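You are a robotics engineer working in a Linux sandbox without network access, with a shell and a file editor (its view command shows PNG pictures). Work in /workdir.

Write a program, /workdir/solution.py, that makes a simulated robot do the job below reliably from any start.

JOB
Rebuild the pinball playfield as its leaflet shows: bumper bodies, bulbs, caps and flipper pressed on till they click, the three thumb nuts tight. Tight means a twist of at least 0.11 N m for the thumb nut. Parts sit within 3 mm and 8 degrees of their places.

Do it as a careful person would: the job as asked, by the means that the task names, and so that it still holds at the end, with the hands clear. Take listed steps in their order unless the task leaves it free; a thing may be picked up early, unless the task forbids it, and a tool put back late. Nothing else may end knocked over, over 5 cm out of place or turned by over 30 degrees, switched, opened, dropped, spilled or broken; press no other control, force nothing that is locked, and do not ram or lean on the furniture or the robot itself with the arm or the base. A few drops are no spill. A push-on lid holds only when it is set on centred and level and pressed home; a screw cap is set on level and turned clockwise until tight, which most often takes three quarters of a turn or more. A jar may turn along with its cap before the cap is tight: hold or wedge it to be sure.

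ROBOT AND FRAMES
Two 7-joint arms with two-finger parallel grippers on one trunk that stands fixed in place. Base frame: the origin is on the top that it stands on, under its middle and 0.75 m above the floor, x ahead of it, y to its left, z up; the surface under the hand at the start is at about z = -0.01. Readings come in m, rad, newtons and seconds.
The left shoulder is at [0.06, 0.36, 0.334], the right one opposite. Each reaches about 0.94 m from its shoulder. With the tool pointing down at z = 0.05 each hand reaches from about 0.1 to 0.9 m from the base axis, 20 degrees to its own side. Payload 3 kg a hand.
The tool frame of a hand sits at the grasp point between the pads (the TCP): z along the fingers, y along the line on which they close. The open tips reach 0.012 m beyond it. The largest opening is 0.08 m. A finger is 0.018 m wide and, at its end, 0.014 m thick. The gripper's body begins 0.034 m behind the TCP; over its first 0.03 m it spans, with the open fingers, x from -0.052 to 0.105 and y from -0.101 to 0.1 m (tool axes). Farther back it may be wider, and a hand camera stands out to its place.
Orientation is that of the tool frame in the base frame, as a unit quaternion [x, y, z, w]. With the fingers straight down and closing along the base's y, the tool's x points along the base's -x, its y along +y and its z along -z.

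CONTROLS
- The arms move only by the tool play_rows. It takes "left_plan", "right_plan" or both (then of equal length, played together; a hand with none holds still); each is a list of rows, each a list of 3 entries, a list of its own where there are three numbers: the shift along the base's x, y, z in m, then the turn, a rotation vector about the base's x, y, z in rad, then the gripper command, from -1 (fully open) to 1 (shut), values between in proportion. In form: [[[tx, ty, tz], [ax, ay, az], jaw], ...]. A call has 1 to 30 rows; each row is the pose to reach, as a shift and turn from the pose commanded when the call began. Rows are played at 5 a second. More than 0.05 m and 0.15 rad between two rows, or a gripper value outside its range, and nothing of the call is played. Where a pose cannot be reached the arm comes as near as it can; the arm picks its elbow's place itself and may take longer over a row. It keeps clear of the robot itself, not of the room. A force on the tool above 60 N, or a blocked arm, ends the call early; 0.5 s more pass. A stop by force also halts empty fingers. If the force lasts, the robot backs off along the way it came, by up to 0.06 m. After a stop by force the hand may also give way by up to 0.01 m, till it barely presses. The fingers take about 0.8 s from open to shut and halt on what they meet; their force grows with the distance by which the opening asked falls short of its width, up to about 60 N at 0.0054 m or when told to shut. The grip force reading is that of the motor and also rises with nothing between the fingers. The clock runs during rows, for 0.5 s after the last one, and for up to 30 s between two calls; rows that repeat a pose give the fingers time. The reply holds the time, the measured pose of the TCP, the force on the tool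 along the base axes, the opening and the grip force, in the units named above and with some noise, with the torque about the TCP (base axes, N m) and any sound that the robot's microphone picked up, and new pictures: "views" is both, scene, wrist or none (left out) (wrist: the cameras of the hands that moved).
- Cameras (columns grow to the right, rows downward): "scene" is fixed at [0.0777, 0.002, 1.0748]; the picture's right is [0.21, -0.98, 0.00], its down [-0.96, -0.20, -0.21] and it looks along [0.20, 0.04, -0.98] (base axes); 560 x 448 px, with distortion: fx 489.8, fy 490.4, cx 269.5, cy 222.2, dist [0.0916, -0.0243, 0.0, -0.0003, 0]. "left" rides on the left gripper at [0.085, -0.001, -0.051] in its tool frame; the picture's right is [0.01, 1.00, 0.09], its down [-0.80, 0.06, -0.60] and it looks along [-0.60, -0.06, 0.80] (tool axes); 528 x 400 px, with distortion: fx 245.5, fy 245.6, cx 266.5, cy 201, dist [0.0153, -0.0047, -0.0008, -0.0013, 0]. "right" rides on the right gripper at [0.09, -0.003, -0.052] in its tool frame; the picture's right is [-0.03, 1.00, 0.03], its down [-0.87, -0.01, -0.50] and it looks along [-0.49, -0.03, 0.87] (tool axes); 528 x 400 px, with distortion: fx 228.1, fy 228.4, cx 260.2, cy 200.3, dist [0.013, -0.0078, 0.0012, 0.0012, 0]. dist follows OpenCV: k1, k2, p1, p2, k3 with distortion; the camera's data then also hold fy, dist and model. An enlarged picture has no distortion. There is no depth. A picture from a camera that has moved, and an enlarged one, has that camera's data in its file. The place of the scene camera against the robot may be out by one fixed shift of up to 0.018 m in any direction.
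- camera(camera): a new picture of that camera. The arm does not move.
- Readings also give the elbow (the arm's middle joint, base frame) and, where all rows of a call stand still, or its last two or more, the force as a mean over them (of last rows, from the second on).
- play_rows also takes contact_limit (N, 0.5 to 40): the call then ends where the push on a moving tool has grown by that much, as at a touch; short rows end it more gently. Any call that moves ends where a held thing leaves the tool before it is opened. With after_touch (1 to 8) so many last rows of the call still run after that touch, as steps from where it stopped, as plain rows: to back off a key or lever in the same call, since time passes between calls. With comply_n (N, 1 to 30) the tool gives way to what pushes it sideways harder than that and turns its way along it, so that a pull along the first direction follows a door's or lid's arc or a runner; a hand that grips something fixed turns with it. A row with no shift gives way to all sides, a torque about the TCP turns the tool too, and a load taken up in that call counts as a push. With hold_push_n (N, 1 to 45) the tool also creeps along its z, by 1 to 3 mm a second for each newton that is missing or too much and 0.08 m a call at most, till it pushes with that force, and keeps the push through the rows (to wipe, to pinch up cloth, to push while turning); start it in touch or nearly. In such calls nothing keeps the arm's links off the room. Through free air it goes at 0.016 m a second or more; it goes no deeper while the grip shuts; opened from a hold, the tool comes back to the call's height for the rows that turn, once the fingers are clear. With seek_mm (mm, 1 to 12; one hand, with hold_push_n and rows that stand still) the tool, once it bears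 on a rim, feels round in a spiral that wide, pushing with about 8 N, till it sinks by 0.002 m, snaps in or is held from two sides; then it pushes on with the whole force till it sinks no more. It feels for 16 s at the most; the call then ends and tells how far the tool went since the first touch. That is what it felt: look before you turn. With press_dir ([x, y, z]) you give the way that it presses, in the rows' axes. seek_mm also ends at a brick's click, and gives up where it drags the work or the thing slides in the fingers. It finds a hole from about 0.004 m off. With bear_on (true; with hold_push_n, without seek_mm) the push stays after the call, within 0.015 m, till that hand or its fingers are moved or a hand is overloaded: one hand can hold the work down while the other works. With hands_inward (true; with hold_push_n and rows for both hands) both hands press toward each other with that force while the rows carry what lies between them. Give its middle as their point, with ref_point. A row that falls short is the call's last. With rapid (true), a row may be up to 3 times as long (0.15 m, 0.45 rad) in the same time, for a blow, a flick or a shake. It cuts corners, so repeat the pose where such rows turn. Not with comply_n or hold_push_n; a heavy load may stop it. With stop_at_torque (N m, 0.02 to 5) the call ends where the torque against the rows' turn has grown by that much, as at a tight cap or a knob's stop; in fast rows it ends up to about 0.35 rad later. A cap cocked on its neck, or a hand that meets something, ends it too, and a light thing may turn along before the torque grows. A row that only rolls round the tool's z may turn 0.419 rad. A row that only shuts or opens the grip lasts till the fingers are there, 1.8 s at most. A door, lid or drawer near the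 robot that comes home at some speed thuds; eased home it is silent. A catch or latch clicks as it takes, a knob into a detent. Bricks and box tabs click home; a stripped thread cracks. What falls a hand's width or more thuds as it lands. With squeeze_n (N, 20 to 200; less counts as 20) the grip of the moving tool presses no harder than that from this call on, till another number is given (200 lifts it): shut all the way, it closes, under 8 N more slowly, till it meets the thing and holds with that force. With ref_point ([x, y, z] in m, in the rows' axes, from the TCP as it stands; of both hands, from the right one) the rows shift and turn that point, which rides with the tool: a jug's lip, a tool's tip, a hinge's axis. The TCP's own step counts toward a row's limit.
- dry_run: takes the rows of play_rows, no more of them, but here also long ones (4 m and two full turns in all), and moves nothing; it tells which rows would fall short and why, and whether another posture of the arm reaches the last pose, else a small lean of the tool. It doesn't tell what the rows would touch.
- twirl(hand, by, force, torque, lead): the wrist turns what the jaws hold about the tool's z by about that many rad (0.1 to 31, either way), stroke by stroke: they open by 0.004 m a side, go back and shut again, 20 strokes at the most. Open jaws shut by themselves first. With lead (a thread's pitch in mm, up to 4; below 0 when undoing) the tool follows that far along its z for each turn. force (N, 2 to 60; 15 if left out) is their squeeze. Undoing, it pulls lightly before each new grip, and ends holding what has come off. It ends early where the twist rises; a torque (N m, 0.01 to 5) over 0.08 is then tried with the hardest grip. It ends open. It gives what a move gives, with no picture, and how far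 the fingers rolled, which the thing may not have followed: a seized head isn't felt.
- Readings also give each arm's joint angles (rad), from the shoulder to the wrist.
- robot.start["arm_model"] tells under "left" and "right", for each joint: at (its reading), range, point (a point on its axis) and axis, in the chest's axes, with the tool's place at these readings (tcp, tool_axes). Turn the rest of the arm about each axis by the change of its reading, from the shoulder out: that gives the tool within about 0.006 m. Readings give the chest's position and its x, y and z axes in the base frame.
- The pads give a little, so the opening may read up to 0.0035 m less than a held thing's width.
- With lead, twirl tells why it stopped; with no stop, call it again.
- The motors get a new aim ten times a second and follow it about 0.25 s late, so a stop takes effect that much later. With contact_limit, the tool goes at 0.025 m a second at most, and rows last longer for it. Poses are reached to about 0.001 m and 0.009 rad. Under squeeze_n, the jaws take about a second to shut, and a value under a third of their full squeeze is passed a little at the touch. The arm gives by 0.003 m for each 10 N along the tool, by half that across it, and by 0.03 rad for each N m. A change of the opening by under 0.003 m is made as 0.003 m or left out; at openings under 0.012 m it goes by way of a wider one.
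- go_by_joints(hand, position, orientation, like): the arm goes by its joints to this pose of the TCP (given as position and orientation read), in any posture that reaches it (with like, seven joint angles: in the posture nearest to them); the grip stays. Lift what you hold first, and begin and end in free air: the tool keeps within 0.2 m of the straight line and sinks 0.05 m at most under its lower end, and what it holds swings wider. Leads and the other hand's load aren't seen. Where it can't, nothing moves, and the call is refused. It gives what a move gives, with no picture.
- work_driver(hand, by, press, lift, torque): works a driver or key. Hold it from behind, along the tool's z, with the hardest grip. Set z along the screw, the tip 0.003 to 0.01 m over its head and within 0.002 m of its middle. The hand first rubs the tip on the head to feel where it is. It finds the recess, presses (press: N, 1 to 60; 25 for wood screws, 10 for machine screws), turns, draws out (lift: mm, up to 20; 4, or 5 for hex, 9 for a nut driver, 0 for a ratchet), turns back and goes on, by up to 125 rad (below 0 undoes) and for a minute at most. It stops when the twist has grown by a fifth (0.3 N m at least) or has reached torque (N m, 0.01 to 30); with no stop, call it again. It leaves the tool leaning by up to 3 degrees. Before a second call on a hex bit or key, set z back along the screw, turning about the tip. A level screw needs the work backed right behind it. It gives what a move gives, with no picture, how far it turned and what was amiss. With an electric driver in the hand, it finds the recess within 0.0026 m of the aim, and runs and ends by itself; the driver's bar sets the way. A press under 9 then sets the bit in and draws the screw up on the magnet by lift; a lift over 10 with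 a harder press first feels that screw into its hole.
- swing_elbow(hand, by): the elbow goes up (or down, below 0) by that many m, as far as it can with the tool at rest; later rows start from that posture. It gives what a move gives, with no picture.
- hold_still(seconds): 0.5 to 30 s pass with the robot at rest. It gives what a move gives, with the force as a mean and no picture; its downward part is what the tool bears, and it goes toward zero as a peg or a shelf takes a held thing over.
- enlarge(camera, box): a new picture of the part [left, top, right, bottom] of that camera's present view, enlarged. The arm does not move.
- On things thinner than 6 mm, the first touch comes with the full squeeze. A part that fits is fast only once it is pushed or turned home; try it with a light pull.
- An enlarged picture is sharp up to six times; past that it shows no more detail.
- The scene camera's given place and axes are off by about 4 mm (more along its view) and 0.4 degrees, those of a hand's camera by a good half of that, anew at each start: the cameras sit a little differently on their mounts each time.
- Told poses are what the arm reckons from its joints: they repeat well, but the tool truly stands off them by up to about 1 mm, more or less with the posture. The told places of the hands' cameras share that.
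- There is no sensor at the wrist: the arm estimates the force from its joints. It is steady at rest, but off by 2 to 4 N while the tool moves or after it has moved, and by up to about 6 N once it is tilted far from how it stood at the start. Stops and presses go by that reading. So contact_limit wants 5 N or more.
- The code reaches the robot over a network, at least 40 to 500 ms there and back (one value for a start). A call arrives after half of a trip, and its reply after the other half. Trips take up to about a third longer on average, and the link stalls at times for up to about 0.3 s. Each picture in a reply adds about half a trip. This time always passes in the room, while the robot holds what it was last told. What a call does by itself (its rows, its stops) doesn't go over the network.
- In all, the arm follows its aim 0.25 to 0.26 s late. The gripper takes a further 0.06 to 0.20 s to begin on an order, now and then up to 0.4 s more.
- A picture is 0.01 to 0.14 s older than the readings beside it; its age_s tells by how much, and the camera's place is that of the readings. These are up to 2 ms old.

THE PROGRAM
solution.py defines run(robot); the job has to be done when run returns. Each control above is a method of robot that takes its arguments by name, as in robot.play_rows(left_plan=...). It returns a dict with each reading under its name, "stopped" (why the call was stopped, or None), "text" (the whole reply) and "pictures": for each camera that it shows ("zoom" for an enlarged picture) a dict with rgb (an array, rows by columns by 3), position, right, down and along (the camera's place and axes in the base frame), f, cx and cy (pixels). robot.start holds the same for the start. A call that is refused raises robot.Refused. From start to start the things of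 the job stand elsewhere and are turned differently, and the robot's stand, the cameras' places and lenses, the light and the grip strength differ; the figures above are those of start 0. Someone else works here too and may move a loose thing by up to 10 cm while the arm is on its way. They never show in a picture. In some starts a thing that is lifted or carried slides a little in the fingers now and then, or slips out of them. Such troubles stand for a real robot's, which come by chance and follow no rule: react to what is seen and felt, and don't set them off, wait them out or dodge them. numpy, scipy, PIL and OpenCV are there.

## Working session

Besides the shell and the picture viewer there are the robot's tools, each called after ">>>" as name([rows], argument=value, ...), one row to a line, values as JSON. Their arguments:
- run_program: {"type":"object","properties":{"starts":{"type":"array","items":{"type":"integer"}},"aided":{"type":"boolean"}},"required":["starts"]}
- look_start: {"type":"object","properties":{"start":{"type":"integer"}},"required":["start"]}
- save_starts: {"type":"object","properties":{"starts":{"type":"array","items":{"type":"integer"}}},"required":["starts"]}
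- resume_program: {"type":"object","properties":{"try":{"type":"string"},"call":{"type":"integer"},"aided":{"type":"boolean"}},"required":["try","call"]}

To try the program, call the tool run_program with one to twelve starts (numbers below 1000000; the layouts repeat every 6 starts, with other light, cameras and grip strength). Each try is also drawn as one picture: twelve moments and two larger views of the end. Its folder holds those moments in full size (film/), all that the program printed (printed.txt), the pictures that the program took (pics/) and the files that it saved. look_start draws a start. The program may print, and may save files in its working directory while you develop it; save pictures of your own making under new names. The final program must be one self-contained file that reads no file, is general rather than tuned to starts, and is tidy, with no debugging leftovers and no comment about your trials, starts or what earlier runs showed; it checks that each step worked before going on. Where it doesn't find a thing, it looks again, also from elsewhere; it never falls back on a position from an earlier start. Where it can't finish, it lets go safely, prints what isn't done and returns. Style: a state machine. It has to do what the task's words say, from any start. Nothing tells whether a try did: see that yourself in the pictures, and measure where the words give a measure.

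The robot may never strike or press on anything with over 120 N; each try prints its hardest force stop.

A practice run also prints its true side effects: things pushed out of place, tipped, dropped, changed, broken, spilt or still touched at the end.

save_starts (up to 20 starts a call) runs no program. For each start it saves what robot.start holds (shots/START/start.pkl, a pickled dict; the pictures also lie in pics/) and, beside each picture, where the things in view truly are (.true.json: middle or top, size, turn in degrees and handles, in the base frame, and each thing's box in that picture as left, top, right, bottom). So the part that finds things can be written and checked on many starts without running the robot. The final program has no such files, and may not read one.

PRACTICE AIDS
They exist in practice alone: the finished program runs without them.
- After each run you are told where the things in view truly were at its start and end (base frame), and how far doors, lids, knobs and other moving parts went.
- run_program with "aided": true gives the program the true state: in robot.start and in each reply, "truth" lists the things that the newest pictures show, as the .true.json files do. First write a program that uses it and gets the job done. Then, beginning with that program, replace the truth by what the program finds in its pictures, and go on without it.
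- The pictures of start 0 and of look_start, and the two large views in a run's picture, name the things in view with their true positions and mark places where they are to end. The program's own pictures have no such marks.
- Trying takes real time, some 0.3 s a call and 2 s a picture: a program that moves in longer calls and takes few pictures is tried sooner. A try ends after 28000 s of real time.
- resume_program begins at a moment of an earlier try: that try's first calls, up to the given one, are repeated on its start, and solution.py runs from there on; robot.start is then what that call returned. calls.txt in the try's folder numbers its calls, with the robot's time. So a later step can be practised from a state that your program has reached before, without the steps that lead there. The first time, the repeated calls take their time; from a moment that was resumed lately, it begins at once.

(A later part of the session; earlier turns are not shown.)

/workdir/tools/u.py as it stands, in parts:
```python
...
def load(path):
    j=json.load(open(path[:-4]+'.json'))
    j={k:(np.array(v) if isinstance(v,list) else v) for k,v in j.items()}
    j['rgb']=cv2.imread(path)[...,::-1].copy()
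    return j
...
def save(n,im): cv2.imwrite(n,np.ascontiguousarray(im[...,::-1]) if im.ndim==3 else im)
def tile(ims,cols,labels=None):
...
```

View /tmp/a.png

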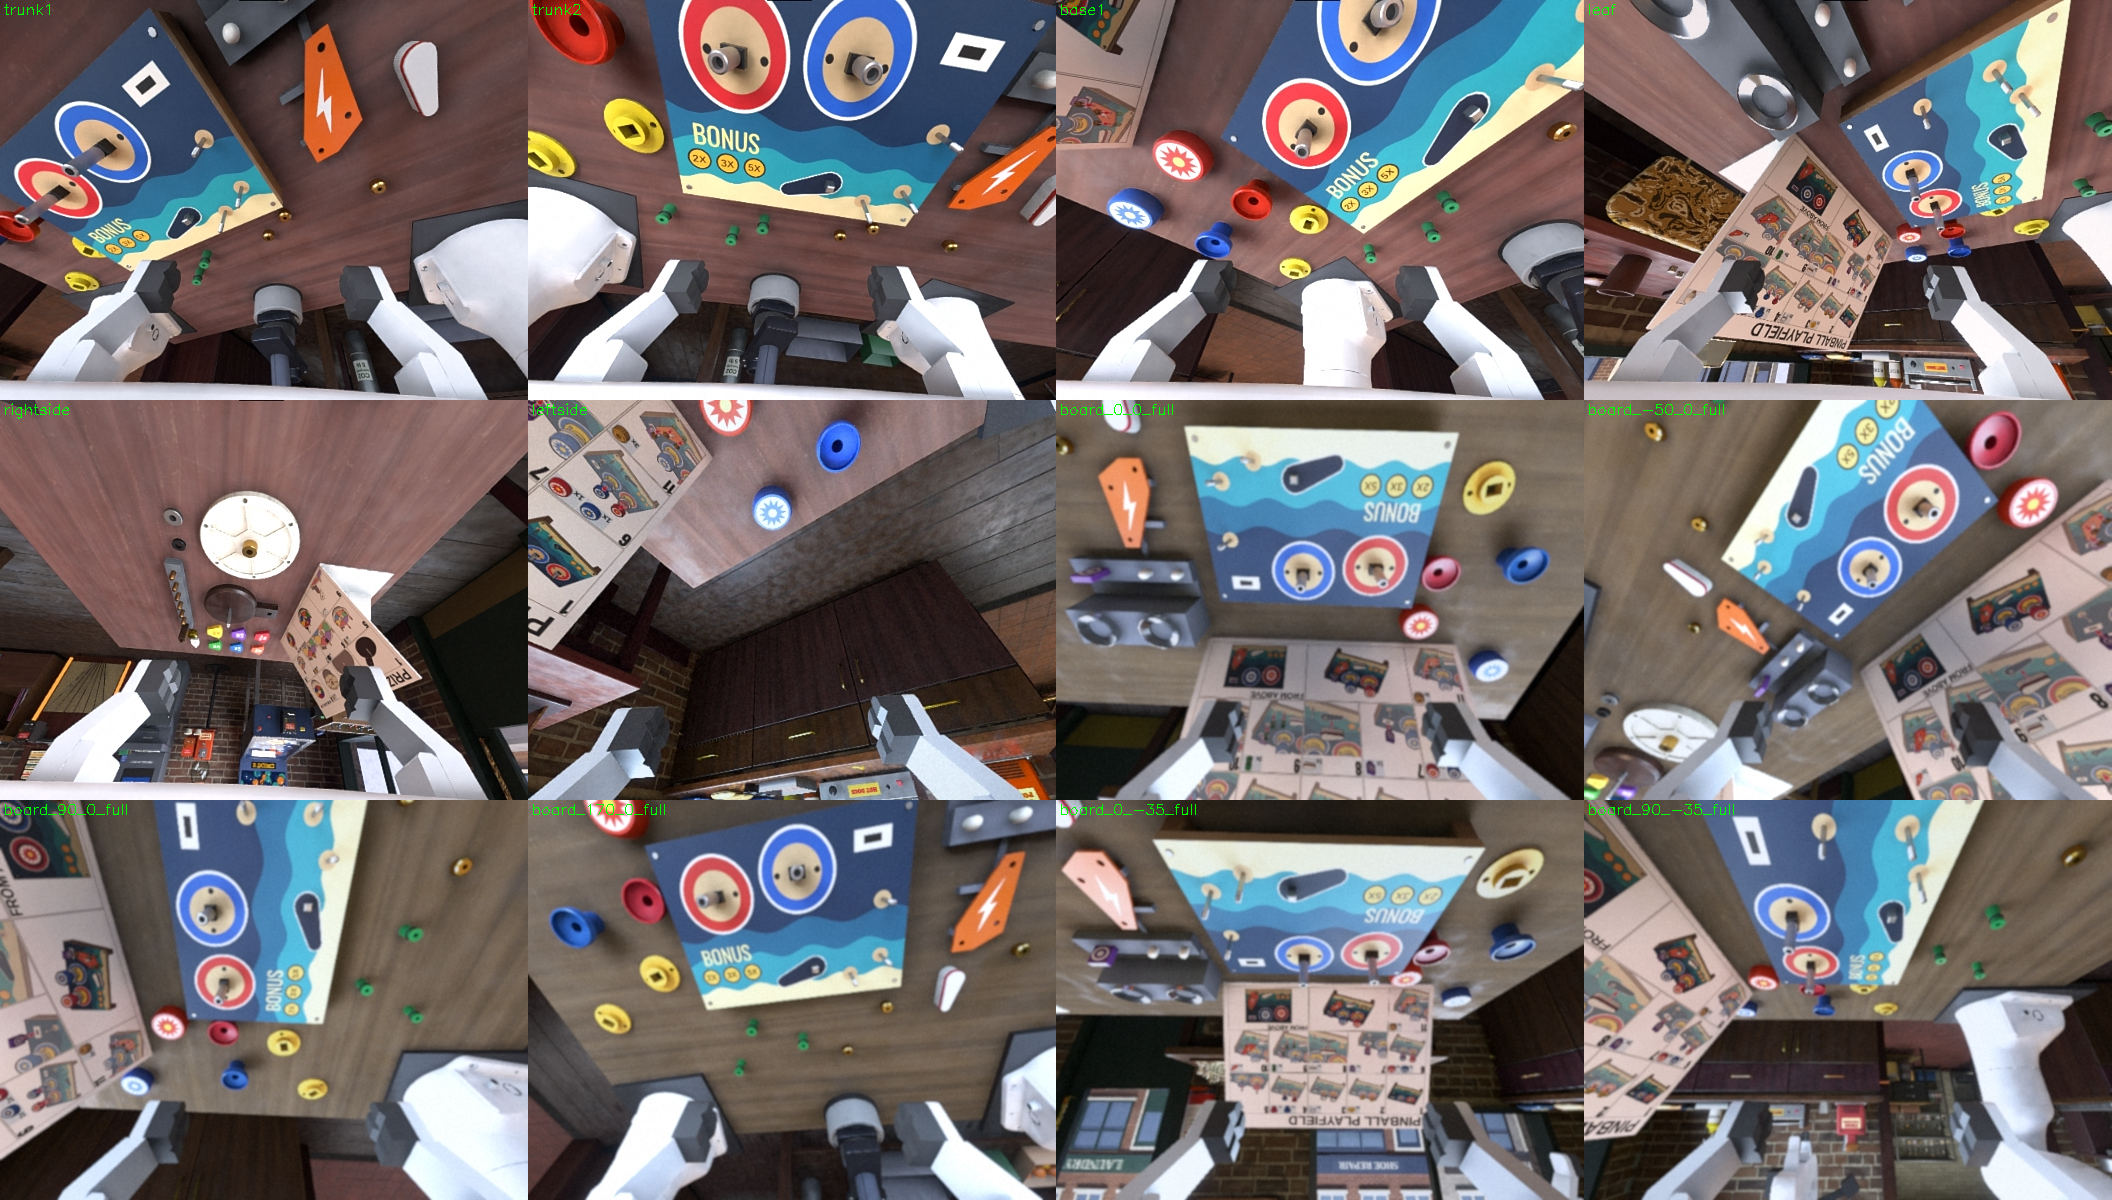

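```bash
mkdir -p /workdir/src; cd /workdir; cat > src/a_geom.py <<'E'
import itertools
from dataclasses import dataclass, field

import cv2
import numpy as np
from scipy.optimize import least_squares
from scipy.spatial import ConvexHull, cKDTree
from scipy.spatial.transform import Rotation

inv = np.linalg.inv
norm = np.linalg.norm


# ---------------------------------------------------------------------------
# Poses: 4 x 4 matrices, in millimetres and degrees
# ---------------------------------------------------------------------------

def pose(x=0.0, y=0.0, z=0.0, yaw=0.0, pitch=0.0, roll=0.0):
    """A shift, then turns about z, the new y and the new x."""
    out = np.eye(4)
    out[:3, :3] = Rotation.from_euler("ZYX", [yaw, pitch, roll], degrees=True).as_matrix()
    out[:3, 3] = x, y, z
    return out


def twist(six, about=(0.0, 0.0, 0.0)):
    """The motion by a shift and a rotation vector (rad) round a point."""
    out = np.eye(4)
    out[:3, :3] = Rotation.from_rotvec(six[3:]).as_matrix()
    out[:3, 3] = np.add(six[:3], about) - out[:3, :3] @ about
    return out


def apply(frame, points):
    return np.asarray(points, float) @ frame[:3, :3].T + frame[:3, 3]


def turn_between(a, b):
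    """The rotation vector (rad) that turns pose a into pose b."""
    return Rotation.from_matrix(b[:3, :3] @ a[:3, :3].T).as_rotvec()


def yaw_of(frame):
    return np.degrees(np.arctan2(frame[1, 0], frame[0, 0]))


def lean_of(frame):
    """The angle between a pose's z and the vertical."""
    return np.degrees(np.arccos(np.clip(frame[2, 2], -1, 1)))


def wrap(angle, period=360.0):
    return (angle + period / 2) % period - period / 2


def unit(vectors):
    return vectors / np.maximum(norm(vectors, axis=-1, keepdims=True), 1e-9)


# ---------------------------------------------------------------------------
# Shapes
# ---------------------------------------------------------------------------

def polygon(corners, z):
    return np.array([(x, y, z) for x, y in corners], float)


def circle(r, z, x=0.0, y=0.0, sides=36):
    a = np.arange(sides) * 2 * np.pi / sides
    return polygon(zip(x + r * np.cos(a), y + r * np.sin(a)), z)


def rect(w, d, z, x=0.0, y=0.0):
    return polygon([(x + i * w / 2, y + j * d / 2) for i, j in ((-1, -1), (1, -1), (1, 1), (-1, 1))], z)


def lathe(*profile, at=(0.0, 0.0)):
    """A solid is a stack of rings; this one is turned from (radius, height) pairs."""
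    return [circle(r, z, *at) for r, z in profile]


def block(w, d, bottom, top, at=(0.0, 0.0)):
    return [rect(w, d, bottom, *at), rect(w, d, top, *at)]


def mark(line, normal=(0, 0, 1), closed=True):
    """A line printed on a face."""
    return (np.vstack([line, line[:1]]) if closed else line), normal


class Shape:
    """Solids and printed marks, sampled into the edges that a camera can see."""

    def __init__(self, solids, marks=(), scale=1.0):
        self.solids = [np.array(s) * scale for s in solids]
        self.corners = np.vstack([s.reshape(-1, 3) for s in self.solids])
        low, high = self.corners.min(0), self.corners.max(0)
        self.centre, self.radius, self.top = (low + high) / 2, (high - low).max() / 2, high[2]
        self.hulls = [np.unique(ConvexHull(s.reshape(-1, 3)).equations.round(3), axis=0) for s in self.solids]
        edges, triangles = [], []
        for rings in self.solids:
            ends = np.repeat(rings[[0, -1]].mean(1, keepdims=True), rings.shape[1], 1)
            a = np.concatenate([ends[:1], rings, ends[1:]])
            b = np.roll(a, -1, 1)
            n = unit(np.cross(b[1:] - a[:-1], a[1:] - b[:-1]))
            edges += [np.stack([a[1:-1], b[1:-1], n[:-1], n[1:]], 2),
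                      np.stack([a[1:-2], a[2:-1], n[1:-1], np.roll(n[1:-1], 1, 1)], 2)]
            triangles += [np.stack([a[1:-1], b[1:-1], b[2:]], 2), np.stack([a[:-2], b[1:-1], a[1:-1]], 2)]
        self.triangles = np.vstack([t.reshape(-1, 3, 3) for t in triangles])
        edges = [e.reshape(-1, 4, 3) for e in edges]
        sharp = [(e[:, 2] * e[:, 3]).sum(1) < 0.85 for e in edges]
        for line, normal in marks:
            n = np.tile(normal, (len(line) - 1, 1))
            edges.append(np.stack([line[:-1] * scale, line[1:] * scale, n, n], 1))
            sharp.append(np.ones(len(n), bool))
        a, b, left, right = np.vstack(edges).transpose(1, 0, 2)
        lengths = norm(b - a, axis=1)
        ends = np.cumsum(lengths)
        along = np.arange(0, ends[-1], self.radius ** 0.5 / 3.5)[1:]
        i = np.searchsorted(ends, along)
        self.points = b[i] + (a - b)[i] * ((ends[i] - along) / lengths[i])[:, None]
        self.tangents, self.sides, self.sharp = unit(b - a)[i], (left[i], right[i]), np.concatenate(sharp)[i]
        self.cloud = self._surface_points(3.0 if self.radius < 150 else 6.0)

    def _surface_points(self, spacing):
        longest = norm(self.triangles - np.roll(self.triangles, 1, 1), axis=2).max(1)
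        cuts = np.ceil(longest / spacing).astype(int)
        points = []
        for n in np.unique(cuts):
            weights = np.array([(i, j, n - i - j) for i in range(n + 1) for j in range(n + 1 - i)]) / n
            points.append((weights @ self.triangles[cuts == n]).reshape(-1, 3))
        points = np.vstack([self.corners] + points)
        return points[np.unique(np.round(points / spacing), axis=0, return_index=True)[1]]

    def visible(self, frame, eye, blockers=()):
        """Which edge points show from the eye; blockers are (shape, pose) pairs."""
        local = apply(inv(frame), eye)
        sight = unit(local - self.points)
        left, right = ((n * sight).sum(1) for n in self.sides)
        i = np.flatnonzero((left * right < 0) | (self.sharp & (np.maximum(left, right) > 0.1)))
        a, b, c = (self.triangles - local).transpose(1, 0, 2)
        volume = (a * np.cross(b, c)).sum(1)
        front = volume < -1e-3
        rays = self.points[i] + 0.05 * (self.sides[0][i] + self.sides[1][i]) - local
        u, v, w = (rays @ (np.cross(p, q)[front] / volume[front, None]).T for p, q in ((b, c), (c, a), (a, b)))
        i = i[~((u >= 0) & (v >= 0) & (w >= 0) & (u + v + w > 1 + 0.5 / norm(local))).any(1)]
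        return i[~hidden(apply(frame, self.points[i]), eye, blockers)]


def hidden(points, eye, blockers):
    """Which of the points lie behind one of the blockers, as seen from the eye."""
    out = np.zeros(len(points), bool)
    for shape, frame in blockers:
        local = apply(inv(frame), eye)
        rays = apply(inv(frame), points) - local
        near = np.flatnonzero(norm(np.cross(unit(rays), shape.centre - local), axis=1) < 1.8 * shape.radius)
        for planes in shape.hulls if len(near) else ():
            rate = rays[near] @ planes[:, :3].T + 1e-9
            cut = (0.4 - planes[:, :3] @ local - planes[:, 3]) / rate
            enter, leave = np.where(rate < 0, cut, 0).max(1), np.where(rate > 0, cut, 1).min(1)
            out[near] |= np.maximum(enter, 0) < np.minimum(leave, 1)
    return out


E
cat > src/c_vision.py <<'E'
# ---------------------------------------------------------------------------
# Vision: shapes are fitted to the edges in the pictures
# ---------------------------------------------------------------------------

def gradient_tensor(rgb, blur):
    """Per pixel gx*gx, 2*gx*gy and gy*gy over the colours, in units of the grain."""
    image = cv2.GaussianBlur(rgb.astype(np.float32), (0, 0), blur)
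    gx, gy = (cv2.Scharr(image, -1, *order) / 32 for order in ((1, 0), (0, 1)))
    tensor = np.dstack([(gx * gx).sum(2), 2 * (gx * gy).sum(2), (gy * gy).sum(2)])
    return tensor / np.clip(9 * np.percentile(tensor[..., 0] + tensor[..., 2], 30), 2.0, 30.0)


class View:
    """A picture without distortion, and the pose of its camera."""

    def __init__(self, picture, camera):
        self.picture, self.camera, self.eye = picture, camera, camera[:3, 3]
        self.rgb, self.f = picture["rgb"], picture["f"]
        self.middle = np.array([picture["cx"], picture["cy"]])
        self.size = np.array(self.rgb.shape[1::-1])
        self.tensor = gradient_tensor(self.rgb, 0.9)

    def project(self, points):
        local = apply(inv(self.camera), points)
        return self.middle + self.f * local[..., :2] / np.maximum(local[..., 2:], 1.0)

    def shows(self, pixels, border=3):
        return ((pixels > border) & (pixels < self.size - 1 - border)).all(-1)

    def pixels_per_mm(self, point):
        return self.f / max(apply(inv(self.camera), point)[2], 30.0)

    def on_level(self, pixels, z):
        """Where the rays through the pixels meet the height z."""
        flat = (np.asarray(pixels) - self.middle) / self.f
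        rays = flat @ self.camera[:3, :2].T + self.camera[:3, 2]
        return self.eye + rays * (z - self.eye[2]) / np.minimum(rays[..., 2:], -0.05)

    def outline(self, shape, frame, blockers=()):
        """A shape's visible edge points, their pixels and the edges' normals in the picture."""
        i = shape.visible(frame, self.eye, blockers)
        points = apply(frame, shape.points[i])
        pixels = self.project(points)
        along = self.project(points + shape.tangents[i] @ frame[:3, :3].T) - pixels
        keep = self.shows(pixels) & (norm(along, axis=1) > 0.25 * self.f / norm(points - self.eye, axis=1))
        return points[keep], pixels[keep], unit(along[keep, ::-1] * (1, -1))

    def nearest_edges(self, pixels, normals, reach):
        """How far along each normal the likeliest edge lies (NaN where there is none)."""
        steps = np.arange(-reach - 0.5, reach + 0.75, 0.5)
        at = (pixels[:, None] + steps[:, None] * normals[:, None]).astype(np.float32)
        tensor = cv2.remap(self.tensor, at, None, cv2.INTER_CUBIC)
        x, y = normals.T
        across = (tensor * np.stack([x * x, x * y, y * y], 1)[:, None]).sum(2)
        g = np.sqrt(np.maximum(across, 0))
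        aligned = (across > 0.8 * (tensor[..., 0] + tensor[..., 2])) & (g > 1)
        peak = aligned[:, 1:-1] & (g[:, 1:-1] >= g[:, :-2]) & (g[:, 1:-1] > g[:, 2:])
        score = peak * g[:, 1:-1] ** 0.4 * np.exp(-1.5 * (steps[1:-1] / reach) ** 2)
        best, rows = score.argmax(1) + 1, np.arange(len(pixels))
        a, b, c = g[rows, best - 1], g[rows, best], g[rows, best + 1]
        offsets = steps[best] + 0.25 * (a - c) / np.minimum(a - 2 * b + c, -1e-6)
        return np.where(peak.any(1), offsets, np.nan)


@dataclass
class Fit:
    pose: np.ndarray
    support: float      # the share of the shape's visible edges that the pictures bear out


def fit_shape(shape, views, start, spread, reach=1.5, blockers=(), prior=None):
    """Refine a pose. Spread: how far (3 x mm, 3 x degrees) it is likely to lie from the prior."""
    prior = start if prior is None else prior
    stiffness = 1 / np.r_[spread[:3], np.radians(spread[3:])] ** 2
    frame, support = start, 0.0
    for share in (1, 1, 0.7, 0.5, 0.35, 0.25, 0.2):
        centre = apply(frame, shape.centre)
        slopes, gaps, widths = [], [], []
        for view in views:
            points, pixels, normals = view.outline(shape, frame, blockers)
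            if len(points) < 8:
                continue
            zoom = view.pixels_per_mm(points.mean(0))
            window, noise = max(2.5, share * reach * zoom), np.hypot(0.4, 0.07 * zoom)
            local = apply(inv(view.camera), points)
            slope = np.c_[normals, -(normals * local[:, :2]).sum(1) / local[:, 2]] * view.f / local[:, 2:]
            slope = slope @ view.camera[:3, :3].T
            slopes.append(np.c_[slope, np.cross(points - centre, slope)] / noise)
            gaps.append(view.nearest_edges(pixels, normals, window) / noise)
            widths.append(np.full(len(points), max(1.0, window / 4 / noise)))
        if not gaps:
            return Fit(frame, 0.0)
        found = np.isfinite(np.concatenate(gaps))
        slopes, gaps, widths = (np.concatenate(x)[found] for x in (slopes, gaps, widths))
        pull = np.r_[apply(prior, shape.centre) - centre, turn_between(frame, prior)]
        step = np.zeros(6)
        for soft in (3, 2, 1, 1, 1):
            weights = 40 * len(views) / len(found) / (1 + ((gaps - slopes @ step) / widths / soft) ** 2)
            step = np.linalg.solve((slopes.T * weights) @ slopes + np.diag(stiffness),
                                   slopes.T @ (weights * gaps) + stiffness * pull)
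        frame = twist(step, centre) @ frame
        support = (abs(gaps - slopes @ step) < 2.5).sum() / len(found)
    return Fit(frame, support)


def search_shape(shape, view, guesses, reach, blockers=(), keep=4):
    """Slide each guessed pose over the picture, by up to reach mm; return those that match best."""
    zoom = view.pixels_per_mm(apply(guesses[0], shape.centre))
    shrink = min(1.0, 28 / (shape.radius * zoom))
    small = cv2.resize(view.rgb, None, fx=shrink, fy=shrink, interpolation=cv2.INTER_AREA)
    tensor = gradient_tensor(small, 0.6)
    energy = tensor[..., 0] + tensor[..., 2] + 1e-6
    span = int(reach * zoom * shrink) + 1
    maps = []
    for a in np.arange(12) * np.pi / 12:
        across = tensor @ np.float32([np.cos(a) ** 2, np.cos(a) * np.sin(a), np.sin(a) ** 2])
        match = ((across / energy) ** 4 - 0.27) * energy / (energy + 3)
        maps.append(np.pad(cv2.GaussianBlur(match, (0, 0), 0.6), span + 1))
    windows = np.lib.stride_tricks.sliding_window_view(np.array(maps), (2 * span + 1,) * 2, (1, 2))
    ranked = []
    for guess in guesses:
        _, pixels, normals = view.outline(shape, guess, blockers)
        if len(pixels) < 20:
            continue
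        cols, rows = np.round((pixels + 0.5) * shrink + 0.5).astype(int).T
        bins = np.round(np.arctan2(normals[:, 1], normals[:, 0]) * 12 / np.pi).astype(int) % 12
        score = windows[bins, rows, cols].sum(0) / (len(pixels) + 40)
        centre = apply(guess, shape.centre)
        for _ in range(1 if len(guesses) > keep else keep):
            _, best, _, where = cv2.minMaxLoc(score)
            cv2.circle(score, where, 3, -1.0, -1)
            moved = view.on_level(view.project(centre) + (np.array(where) - span) / shrink, centre[2])
            ranked.append((best, pose(*(moved - centre)) @ guess))
    return [frame for _, frame in sorted(ranked, key=lambda r: -r[0])[:keep]]


E
cat > tools/dev.py <<'E'
import sys,pickle,glob,json,time; sys.path.insert(0,'/workdir/tools')
from u import tile,save
import numpy as np
np.set_printoptions(precision=2,suppress=True,linewidth=170)
_src=''.join(open(f).read() for f in sorted(glob.glob('/workdir/src/[0a-y]_*.py')))
open('/tmp/sol_dev.py','w').write(_src); sys.path.insert(0,'/tmp')
from sol_dev import *
def told(p):
    T=np.eye(4); T[:3,:3]=Rotation.from_matrix(np.array([p['right'],p['down'],p['along']]).T).as_matrix(); T[:3,3]=np.array(p['position'])*1000; return T
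def toolT(p):
    T=np.eye(4); T[:3,:3]=Rotation.from_quat(p['Q']).as_matrix(); T[:3,3]=np.array(p['P'])*1000; return T
def draw(v,items,blockers=(),k=1):
    im=cv2.resize(v.rgb,None,fx=k,fy=k,interpolation=cv2.INTER_CUBIC) if k!=1 else v.rgb.copy()
    for sh,T in items:
        P,uv,n=v.outline(sh,T,blockers)
        if not len(P): continue
        z=v.pixels_per_mm(P.mean(0))
        o=v.nearest_edges(uv,n,3)
        for q,e in zip(uv,o):
            x,y=np.round((q+.5)*k-.5).astype(int)
            im[y:y+2,x:x+2]=(0,255,0) if abs(e)<2.5*np.hypot(.4,.07*z) else (255,0,255)
    return im
def six(T): return np.r_[T[:3,3],Rotation.from_matrix(T[:3,:3]).as_euler('ZYX',degrees=True)]
E
python3 - <<'E'
import sys; sys.path.insert(0,'tools')
from dev import *
print(pickle.load(open('/tmp/cal0.pkl','rb')))
L=[p for r in ['005_start0','006_start0','008_start0'] for p in pickle.load(open(f'runs/{r}/log.pkl','rb')) if p['tag'].endswith(('_hover',)) and not (r=='006_start0' and p['tag'][:3] in('nut','fli'))]
save('/tmp/a.png',tile([p['rgb'] for p in L],4,[p['tag'] for p in L]))
L=[p for p in pickle.load(open(f'runs/004_start0/log.pkl','rb')) if p['tag'] in('board_0_-35','board_0_0')]
save('/tmp/b.png',tile([p['rgb'] for p in L],4,[p['tag'] for p in L]))
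E
```

```text
(array([[ 1., -0., -0., -0.],
       [ 0.,  1., -0., -0.],
       [ 0.,  0.,  1.,  0.],
       [ 0.,  0.,  0.,  1.]]), array([[-0.06,  1.  ,  0.  ,  0.4 ],
       [-1.  , -0.06,  0.  ,  0.05],
       [ 0.  ,  0.  ,  1.  ,  0.03],
       [ 0.  ,  0.  ,  0.  ,  1.  ]]))
```

View /tmp/a.png

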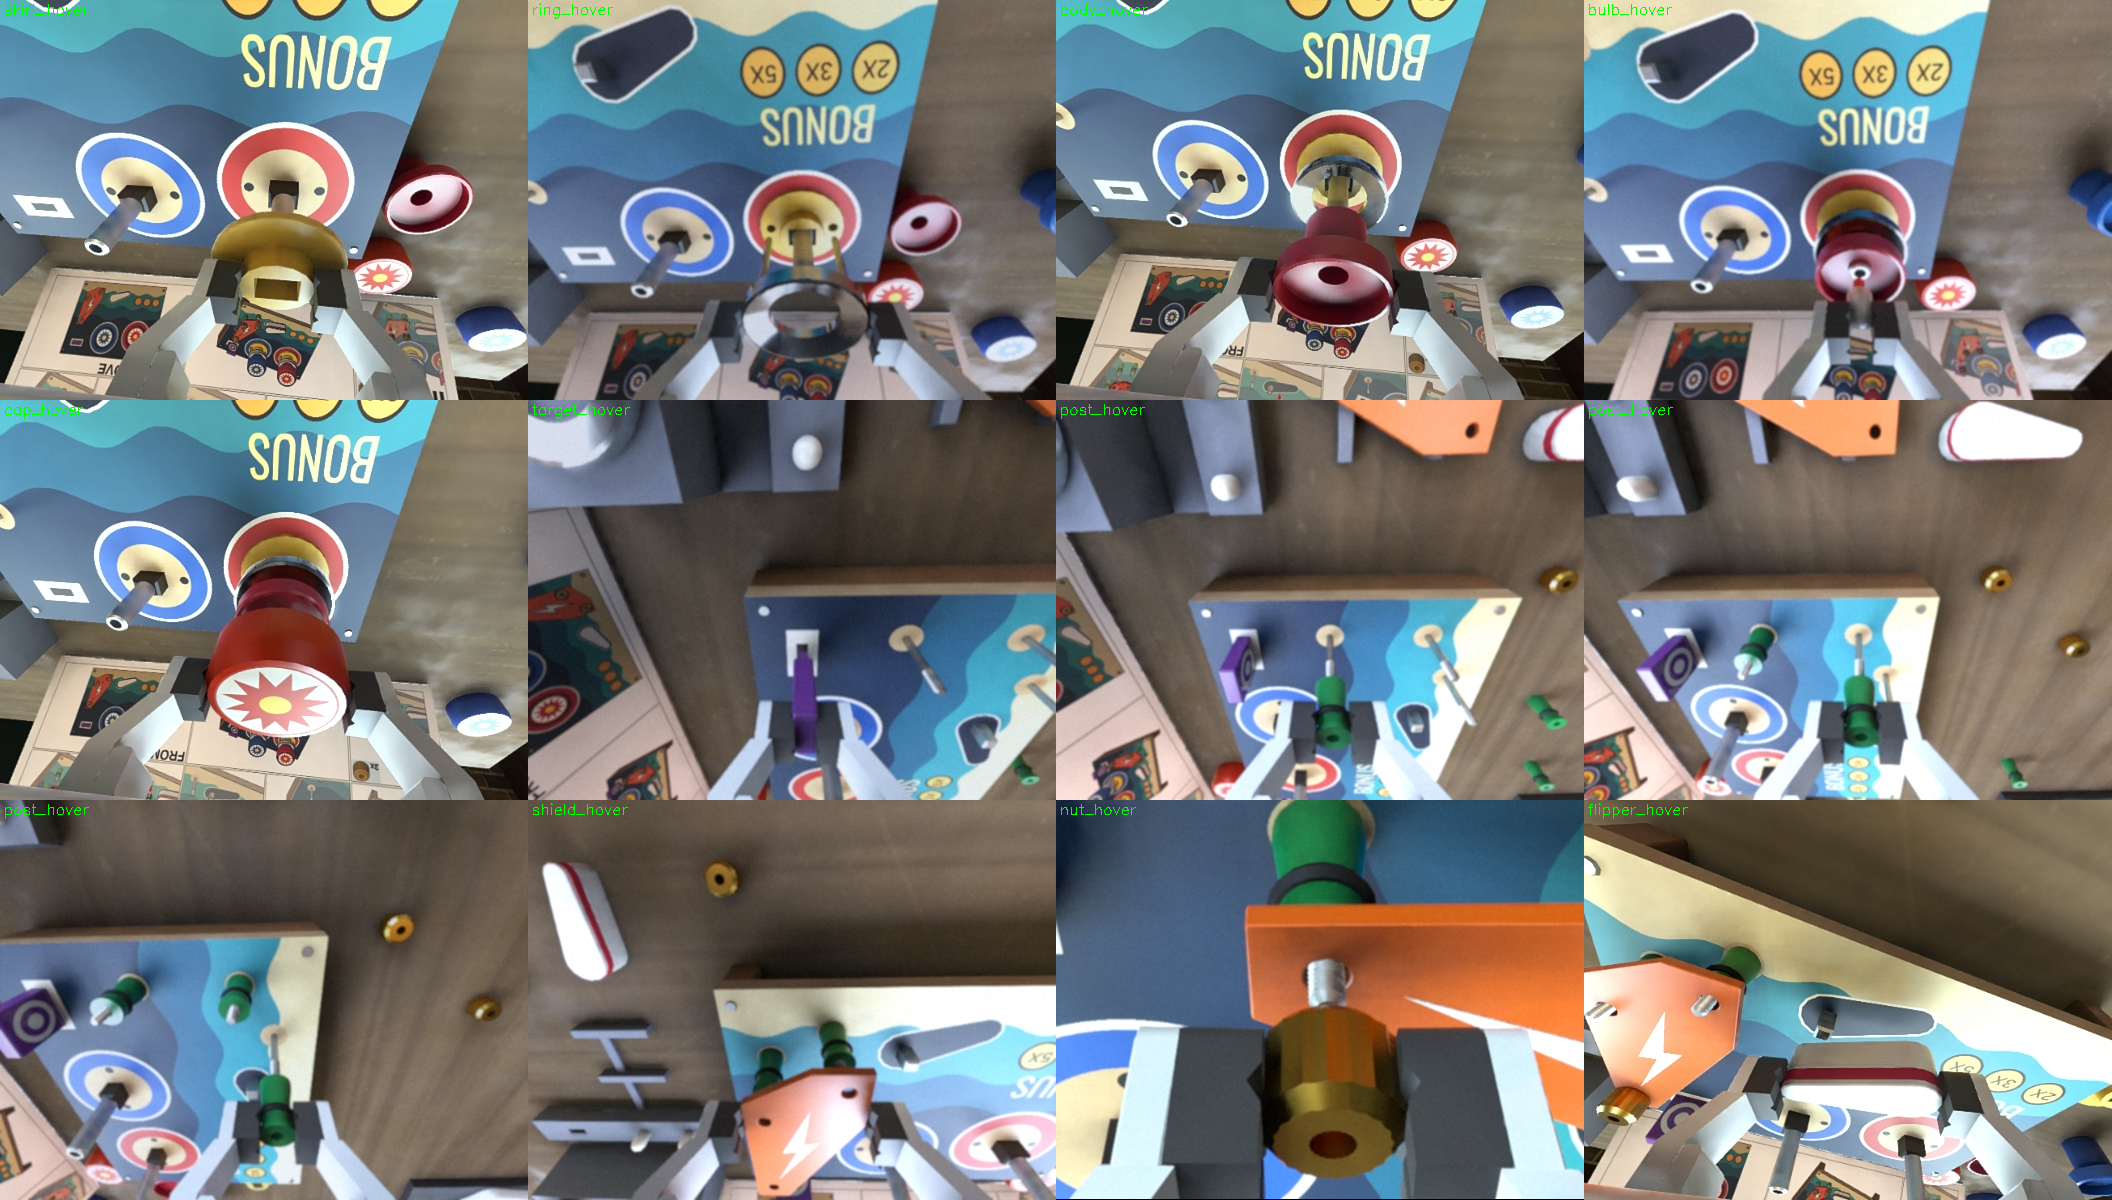

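View /tmp/b.png

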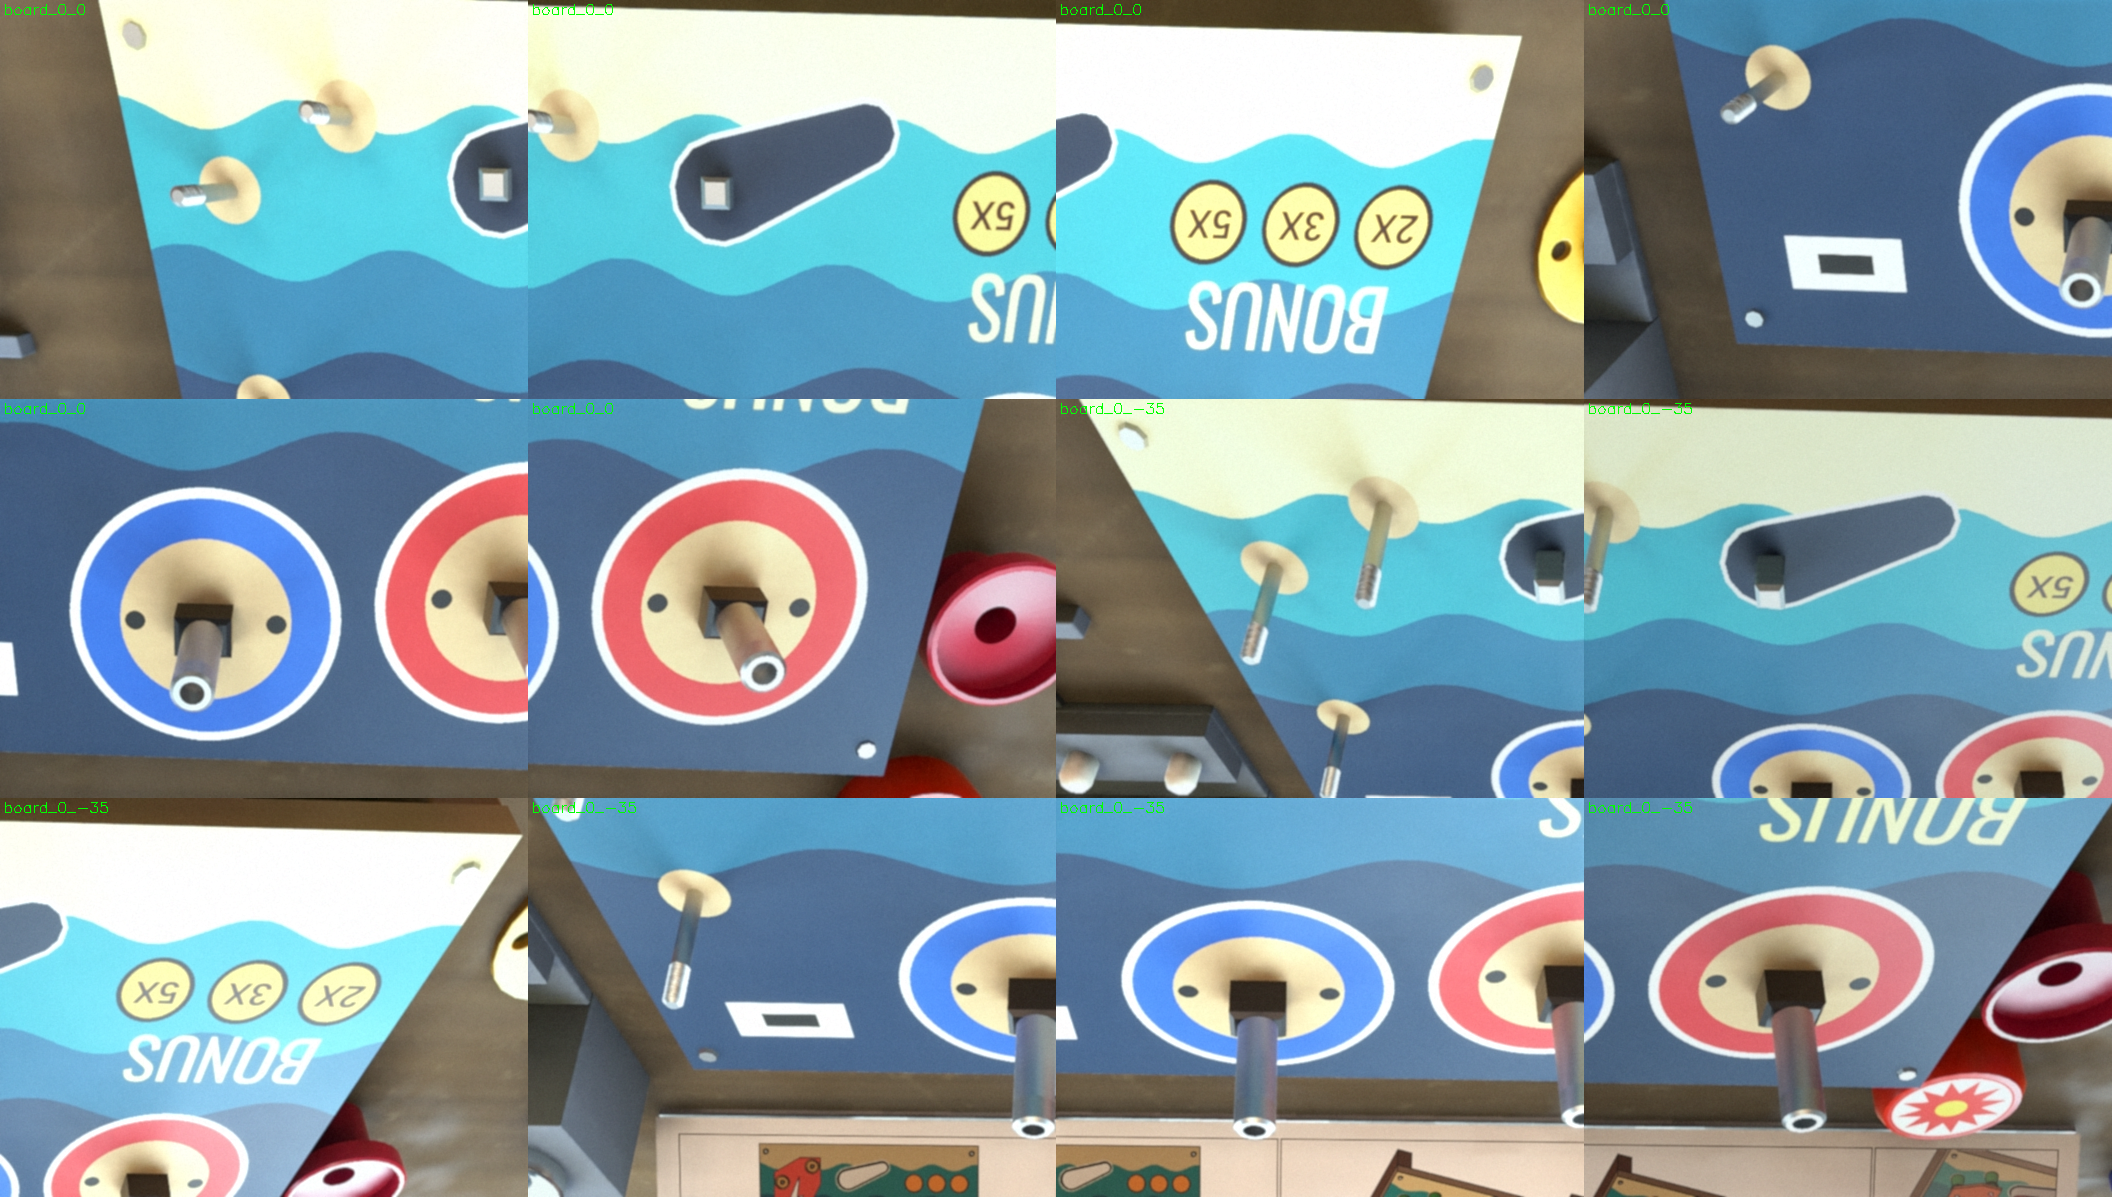

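```bash
cd /workdir; cat > tools/bundle.py <<'E'
from dev import *
def bundle(build,g,groups,S,reaches=(2,1.5,1,.7,.5,.4,.3,.3),sig=1.0,verbose=True):
    """groups: list of dict(views,T,blockers,S?) ; g: dict of params"""
    keys=list(g); g=dict(g); g0=dict(g); K=len(keys)
    for it,reach in enumerate(reaches):
        sh=Shape(*build(**g)); dP=[]
        for k in keys:
            # same sample fractions on perturbed edges
            dP.append((pts_like(build(**{**g,k:g[k]+1e-3}),build(**g),sh)-sh.points)/1e-3)
        dP=np.array(dP).reshape(K,len(sh.points),3)
        Js=[];rs=[];ws=[];tot=0
        for j,G in enumerate(groups):
            s=G.get('S',S); F=G['T']@np.diag([s,s,s,1])
            for v in G['views']:
                i=sh.visible(F,v.eye,G.get('blockers',()))
                P=apply(F,sh.points[i]); uv=v.project(P); al=v.project(P+sh.tangents[i]@F[:3,:3].T)-uv
                k=v.shows(uv)&(norm(al,axis=1)>.25*v.f/norm(P-v.eye,axis=1))
                if k.sum()<5: continue
                i,P,uv,n=i[k],P[k],uv[k],unit(al[k,::-1]*(1,-1))
                z=v.pixels_per_mm(P.mean(0)); win=max(2.5,reach*z); noise=np.hypot(.4,.07*z)
                o=v.nearest_edges(uv,n,win); ok=np.isfinite(o); tot+=len(o)
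                l=apply(inv(v.camera),P); sl=(np.c_[n,-(n*l[:,:2]).sum(1)/l[:,2]]*v.f/l[:,2:])@v.camera[:3,:3].T
                J=np.zeros((len(P),K+6*len(groups)))
                J[:,:K]=((dP[:,i]@F[:3,:3].T)*sl).sum(2).T
                J[:,K+6*j:K+6*j+6]=np.c_[sl,np.cross(P-apply(F,sh.centre),sl)]
                Js.append(J[ok]/noise); rs.append(o[ok]/noise); ws.append(np.full(ok.sum(),max(1,win/4/noise)))
        J=np.vstack(Js); r=np.concatenate(rs); w0=np.concatenate(ws); x=np.zeros(J.shape[1])
        st=np.r_[np.full(K,1/sig**2),np.concatenate([G.get('stiff',[.1,.1,.1,30,30,30]) for G in groups])]; pull=np.r_[[g0[k]-g[k] for k in keys],np.zeros(6*len(groups))]
        for soft in (3,2,1,1,1,1):
            w=1/(1+((r-J@x)/w0/soft)**2)*.2
            x=np.linalg.solve((J.T*w)@J+np.diag(st),J.T@(w*r)+st*pull)
        for a,k in enumerate(keys): g[k]+=x[a]
        for j,G in enumerate(groups): G['T']=twist(x[K+6*j:K+6*j+6],apply(G['T'],sh.centre*G.get('S',S)))@G['T']
    if verbose: print('support %.2f med %.2f'%((abs(r-J@x)<2.5).sum()/tot,np.median(abs(r-J@x))),{k:round(float(v),2) for k,v in g.items()})
    return g
def ab(m):
    A=[];B=[]
    for s in m[0]:
        a=np.array(s); b=np.roll(a,-1,1)
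        A+=[a.reshape(-1,3),a[:-1].reshape(-1,3)]; B+=[b.reshape(-1,3),a[1:].reshape(-1,3)]
    for l,n in m[1]: A.append(l[:-1]); B.append(l[1:])
    return np.vstack(A),np.vstack(B)
def pts_like(m1,m0,sh):
    a,b=ab(m0); L=norm(b-a,axis=1); e=np.cumsum(L); al=np.arange(0,e[-1],sh.radius**.5/3.5)[1:]; i=np.searchsorted(e,al)
    a,b=ab(m1); return b[i]+(a-b)[i]*((e[i]-al)/L[i])[:,None]
E
cat > /tmp/b1.py <<'E'
import sys; sys.path.insert(0,'tools')
from bundle import *
D,B=pickle.load(open('/tmp/cal0.pkl','rb')); D[:3,3]*=1000; B[:3,3]*=1000
L=[p for p in pickle.load(open('runs/004_start0/log.pkl','rb')) if p['tag'].startswith('board') and not p['tag'].endswith('full')]
def wave(v0,A,lam,u0,a=-134,b=134):
    u=np.arange(a,b,2.); return np.c_[u,v0+A*np.cos(2*np.pi/lam*(u-u0)),0*u]
def bat(r0,r1,l,z):
    a=np.arccos((r0-r1)/l); t=np.linspace(-a,a,9); h=np.linspace(a,2*np.pi-a,13)
    return np.r_[np.c_[l+r1*np.cos(t),r1*np.sin(t),0*t+z],np.c_[r0*np.cos(h),r0*np.sin(h),0*h+z]]
def build(rx,ry,bx,by,sr,sh,sc,sb,kw,kd,kh,fx,fy,fw,fh,fc,x1,y1,x2,y2,x3,y3,tr,th,px,py,pr0,pr1,pl,pa,pw,cx,cy,cr,thick,W,Dp):
    solids=[block(W,Dp,-thick,0)]; marks=[]
    for c,c0 in (((rx,ry),(-74.84,41.85)),((bx,by),(17.06,51.83))):
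        solids+=[block(kw,kd,0,kh,c),lathe((sr,kh),(sr,sh-sc),(sr-sc,sh),(sb,sh),(sb,sh-10),at=c)]
        marks+=[mark(circle(r,0,*c0,sides=72)) for r in (41.2,37.9,26.15)]+[mark(circle(3,0,c0[0]+d,c0[1])) for d in(-21.5,21.5)]
    solids.append([rect(fw,fw,0,fx,fy),rect(fw,fw,fh-fc,fx,fy),rect(fw-2*fc,fw-2*fc,fh,fx,fy)])
    for c,c0 in zip(((x1,y1),(x2,y2),(x3,y3)),((70,-72),(107,-52),(107,12))):
        solids.append(lathe((tr,0),(tr,th-.7),(tr-.7,th),at=c)); marks.append(mark(circle(9.15,0,*c0)))
    marks+=[mark(rect(36.4,18.5,0,95,70)),mark(rect(16.8,6.55,0,95,70))]
    marks+=[mark(circle(r,0,-83.9+27.95*i,-52)) for i in(-1,0,1) for r in(11.5,10.15)]
    marks+=[mark(wave(*w),closed=False) for w in ((0.05,5.95,89.92,22.5),(-31.93,4.98,67.46,23.62),(-71.79,3.97,53.98,-51.24))]
    marks+=[mark(apply(pose(px,py,0,pa),bat(pr0+d,pr1+d,pl,0))) for d in (0,pw)]
    marks+=[mark(circle(cr,0.5,i*cx,j*cy)) for i in(-1,1) for j in(-1,1)]
    return solids,marks
g=dict(rx=-75,ry=42,bx=17,by=52,sr=5.3,sh=48,sc=1,sb=3,kw=16.6,kd=13.6,kh=12,fx=25.3,fy=-56.3,fw=8,fh=12,fc=1,x1=70,y1=-72,x2=107,y2=-52,x3=107,y3=12,tr=2.5,th=36,px=25,py=-56.5,pr0=13,pr1=7.5,pl=46,pa=200,pw=1.5,cx=127,cy=92,cr=3,thick=12,W=270,Dp=200)
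t=time.time(); sh=Shape(*build(**g),0.95); print(time.time()-t,len(sh.points),len(sh.triangles),len(sh.cloud))
groups=[]
for tag in sorted({p['tag'] for p in L}):
    vs=[View(p,told(p)@D) for p in L if p['tag']==tag]; t=time.time()
    f=fit_shape(sh,vs,B,[2,2,2,1,1,1],2); print(tag,six(f.pose),round(f.support,2),round(time.time()-t,2))
    groups.append(dict(views=vs,T=f.pose))
g=bundle(build,g,groups,.95,sig=3)
sh=Shape(*build(**g),0.95)
save('/tmp/a.png',tile([draw(v,[(sh,G['T'])]) for G in groups[1::3] for v in G['views']],4))
E
python3 /tmp/b1.py
```

```text
0.07963013648986816 3968 1440 12946
board_-50_0 [395.43  45.1   28.74 -93.17  -0.01   0.02] 0.78 0.57
board_0_-35 [395.33  44.92  28.95 -93.16   0.01   0.06] 0.83 0.55
board_0_0 [395.51  44.87  28.78 -93.19   0.01   0.04] 0.81 0.49
board_170_0 [395.58  45.    28.34 -93.19  -0.01   0.01] 0.81 0.51
board_90_-35 [395.41  45.    28.58 -93.17  -0.07   0.02] 0.81 0.52
board_90_0 [395.28  45.04  28.54 -93.2   -0.03   0.03] 0.81 0.55
support 0.92 med 0.34 {'rx': -74.95, 'ry': 41.94, 'bx': 16.96, 'by': 51.93, 'sr': 5.97, 'sh': 47.82, 'sc': 0.96, 'sb': 3.19, 'kw': 16.86, 'kd': 12.3, 'kh': 11.24, 'fx': 25.97, 'fy': -55.97, 'fw': 8.16, 'fh': 12.92, 'fc': 1.22, 'x1': 69.94, 'y1': -71.98, 'x2': 106.87, 'y2': -51.99, 'x3': 106.98, 'y3': 11.97, 'tr': 2.3, 'th': 35.72, 'px': 25.99, 'py': -55.96, 'pr0': 13.29, 'pr1': 7.78, 'pl': 45.69, 'pa': 199.99, 'pw': 1.75, 'cx': 127.41, 'cy': 90.35, 'cr': 2.79, 'thick': 12.07, 'W': 270.01, 'Dp': 200.11}
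```

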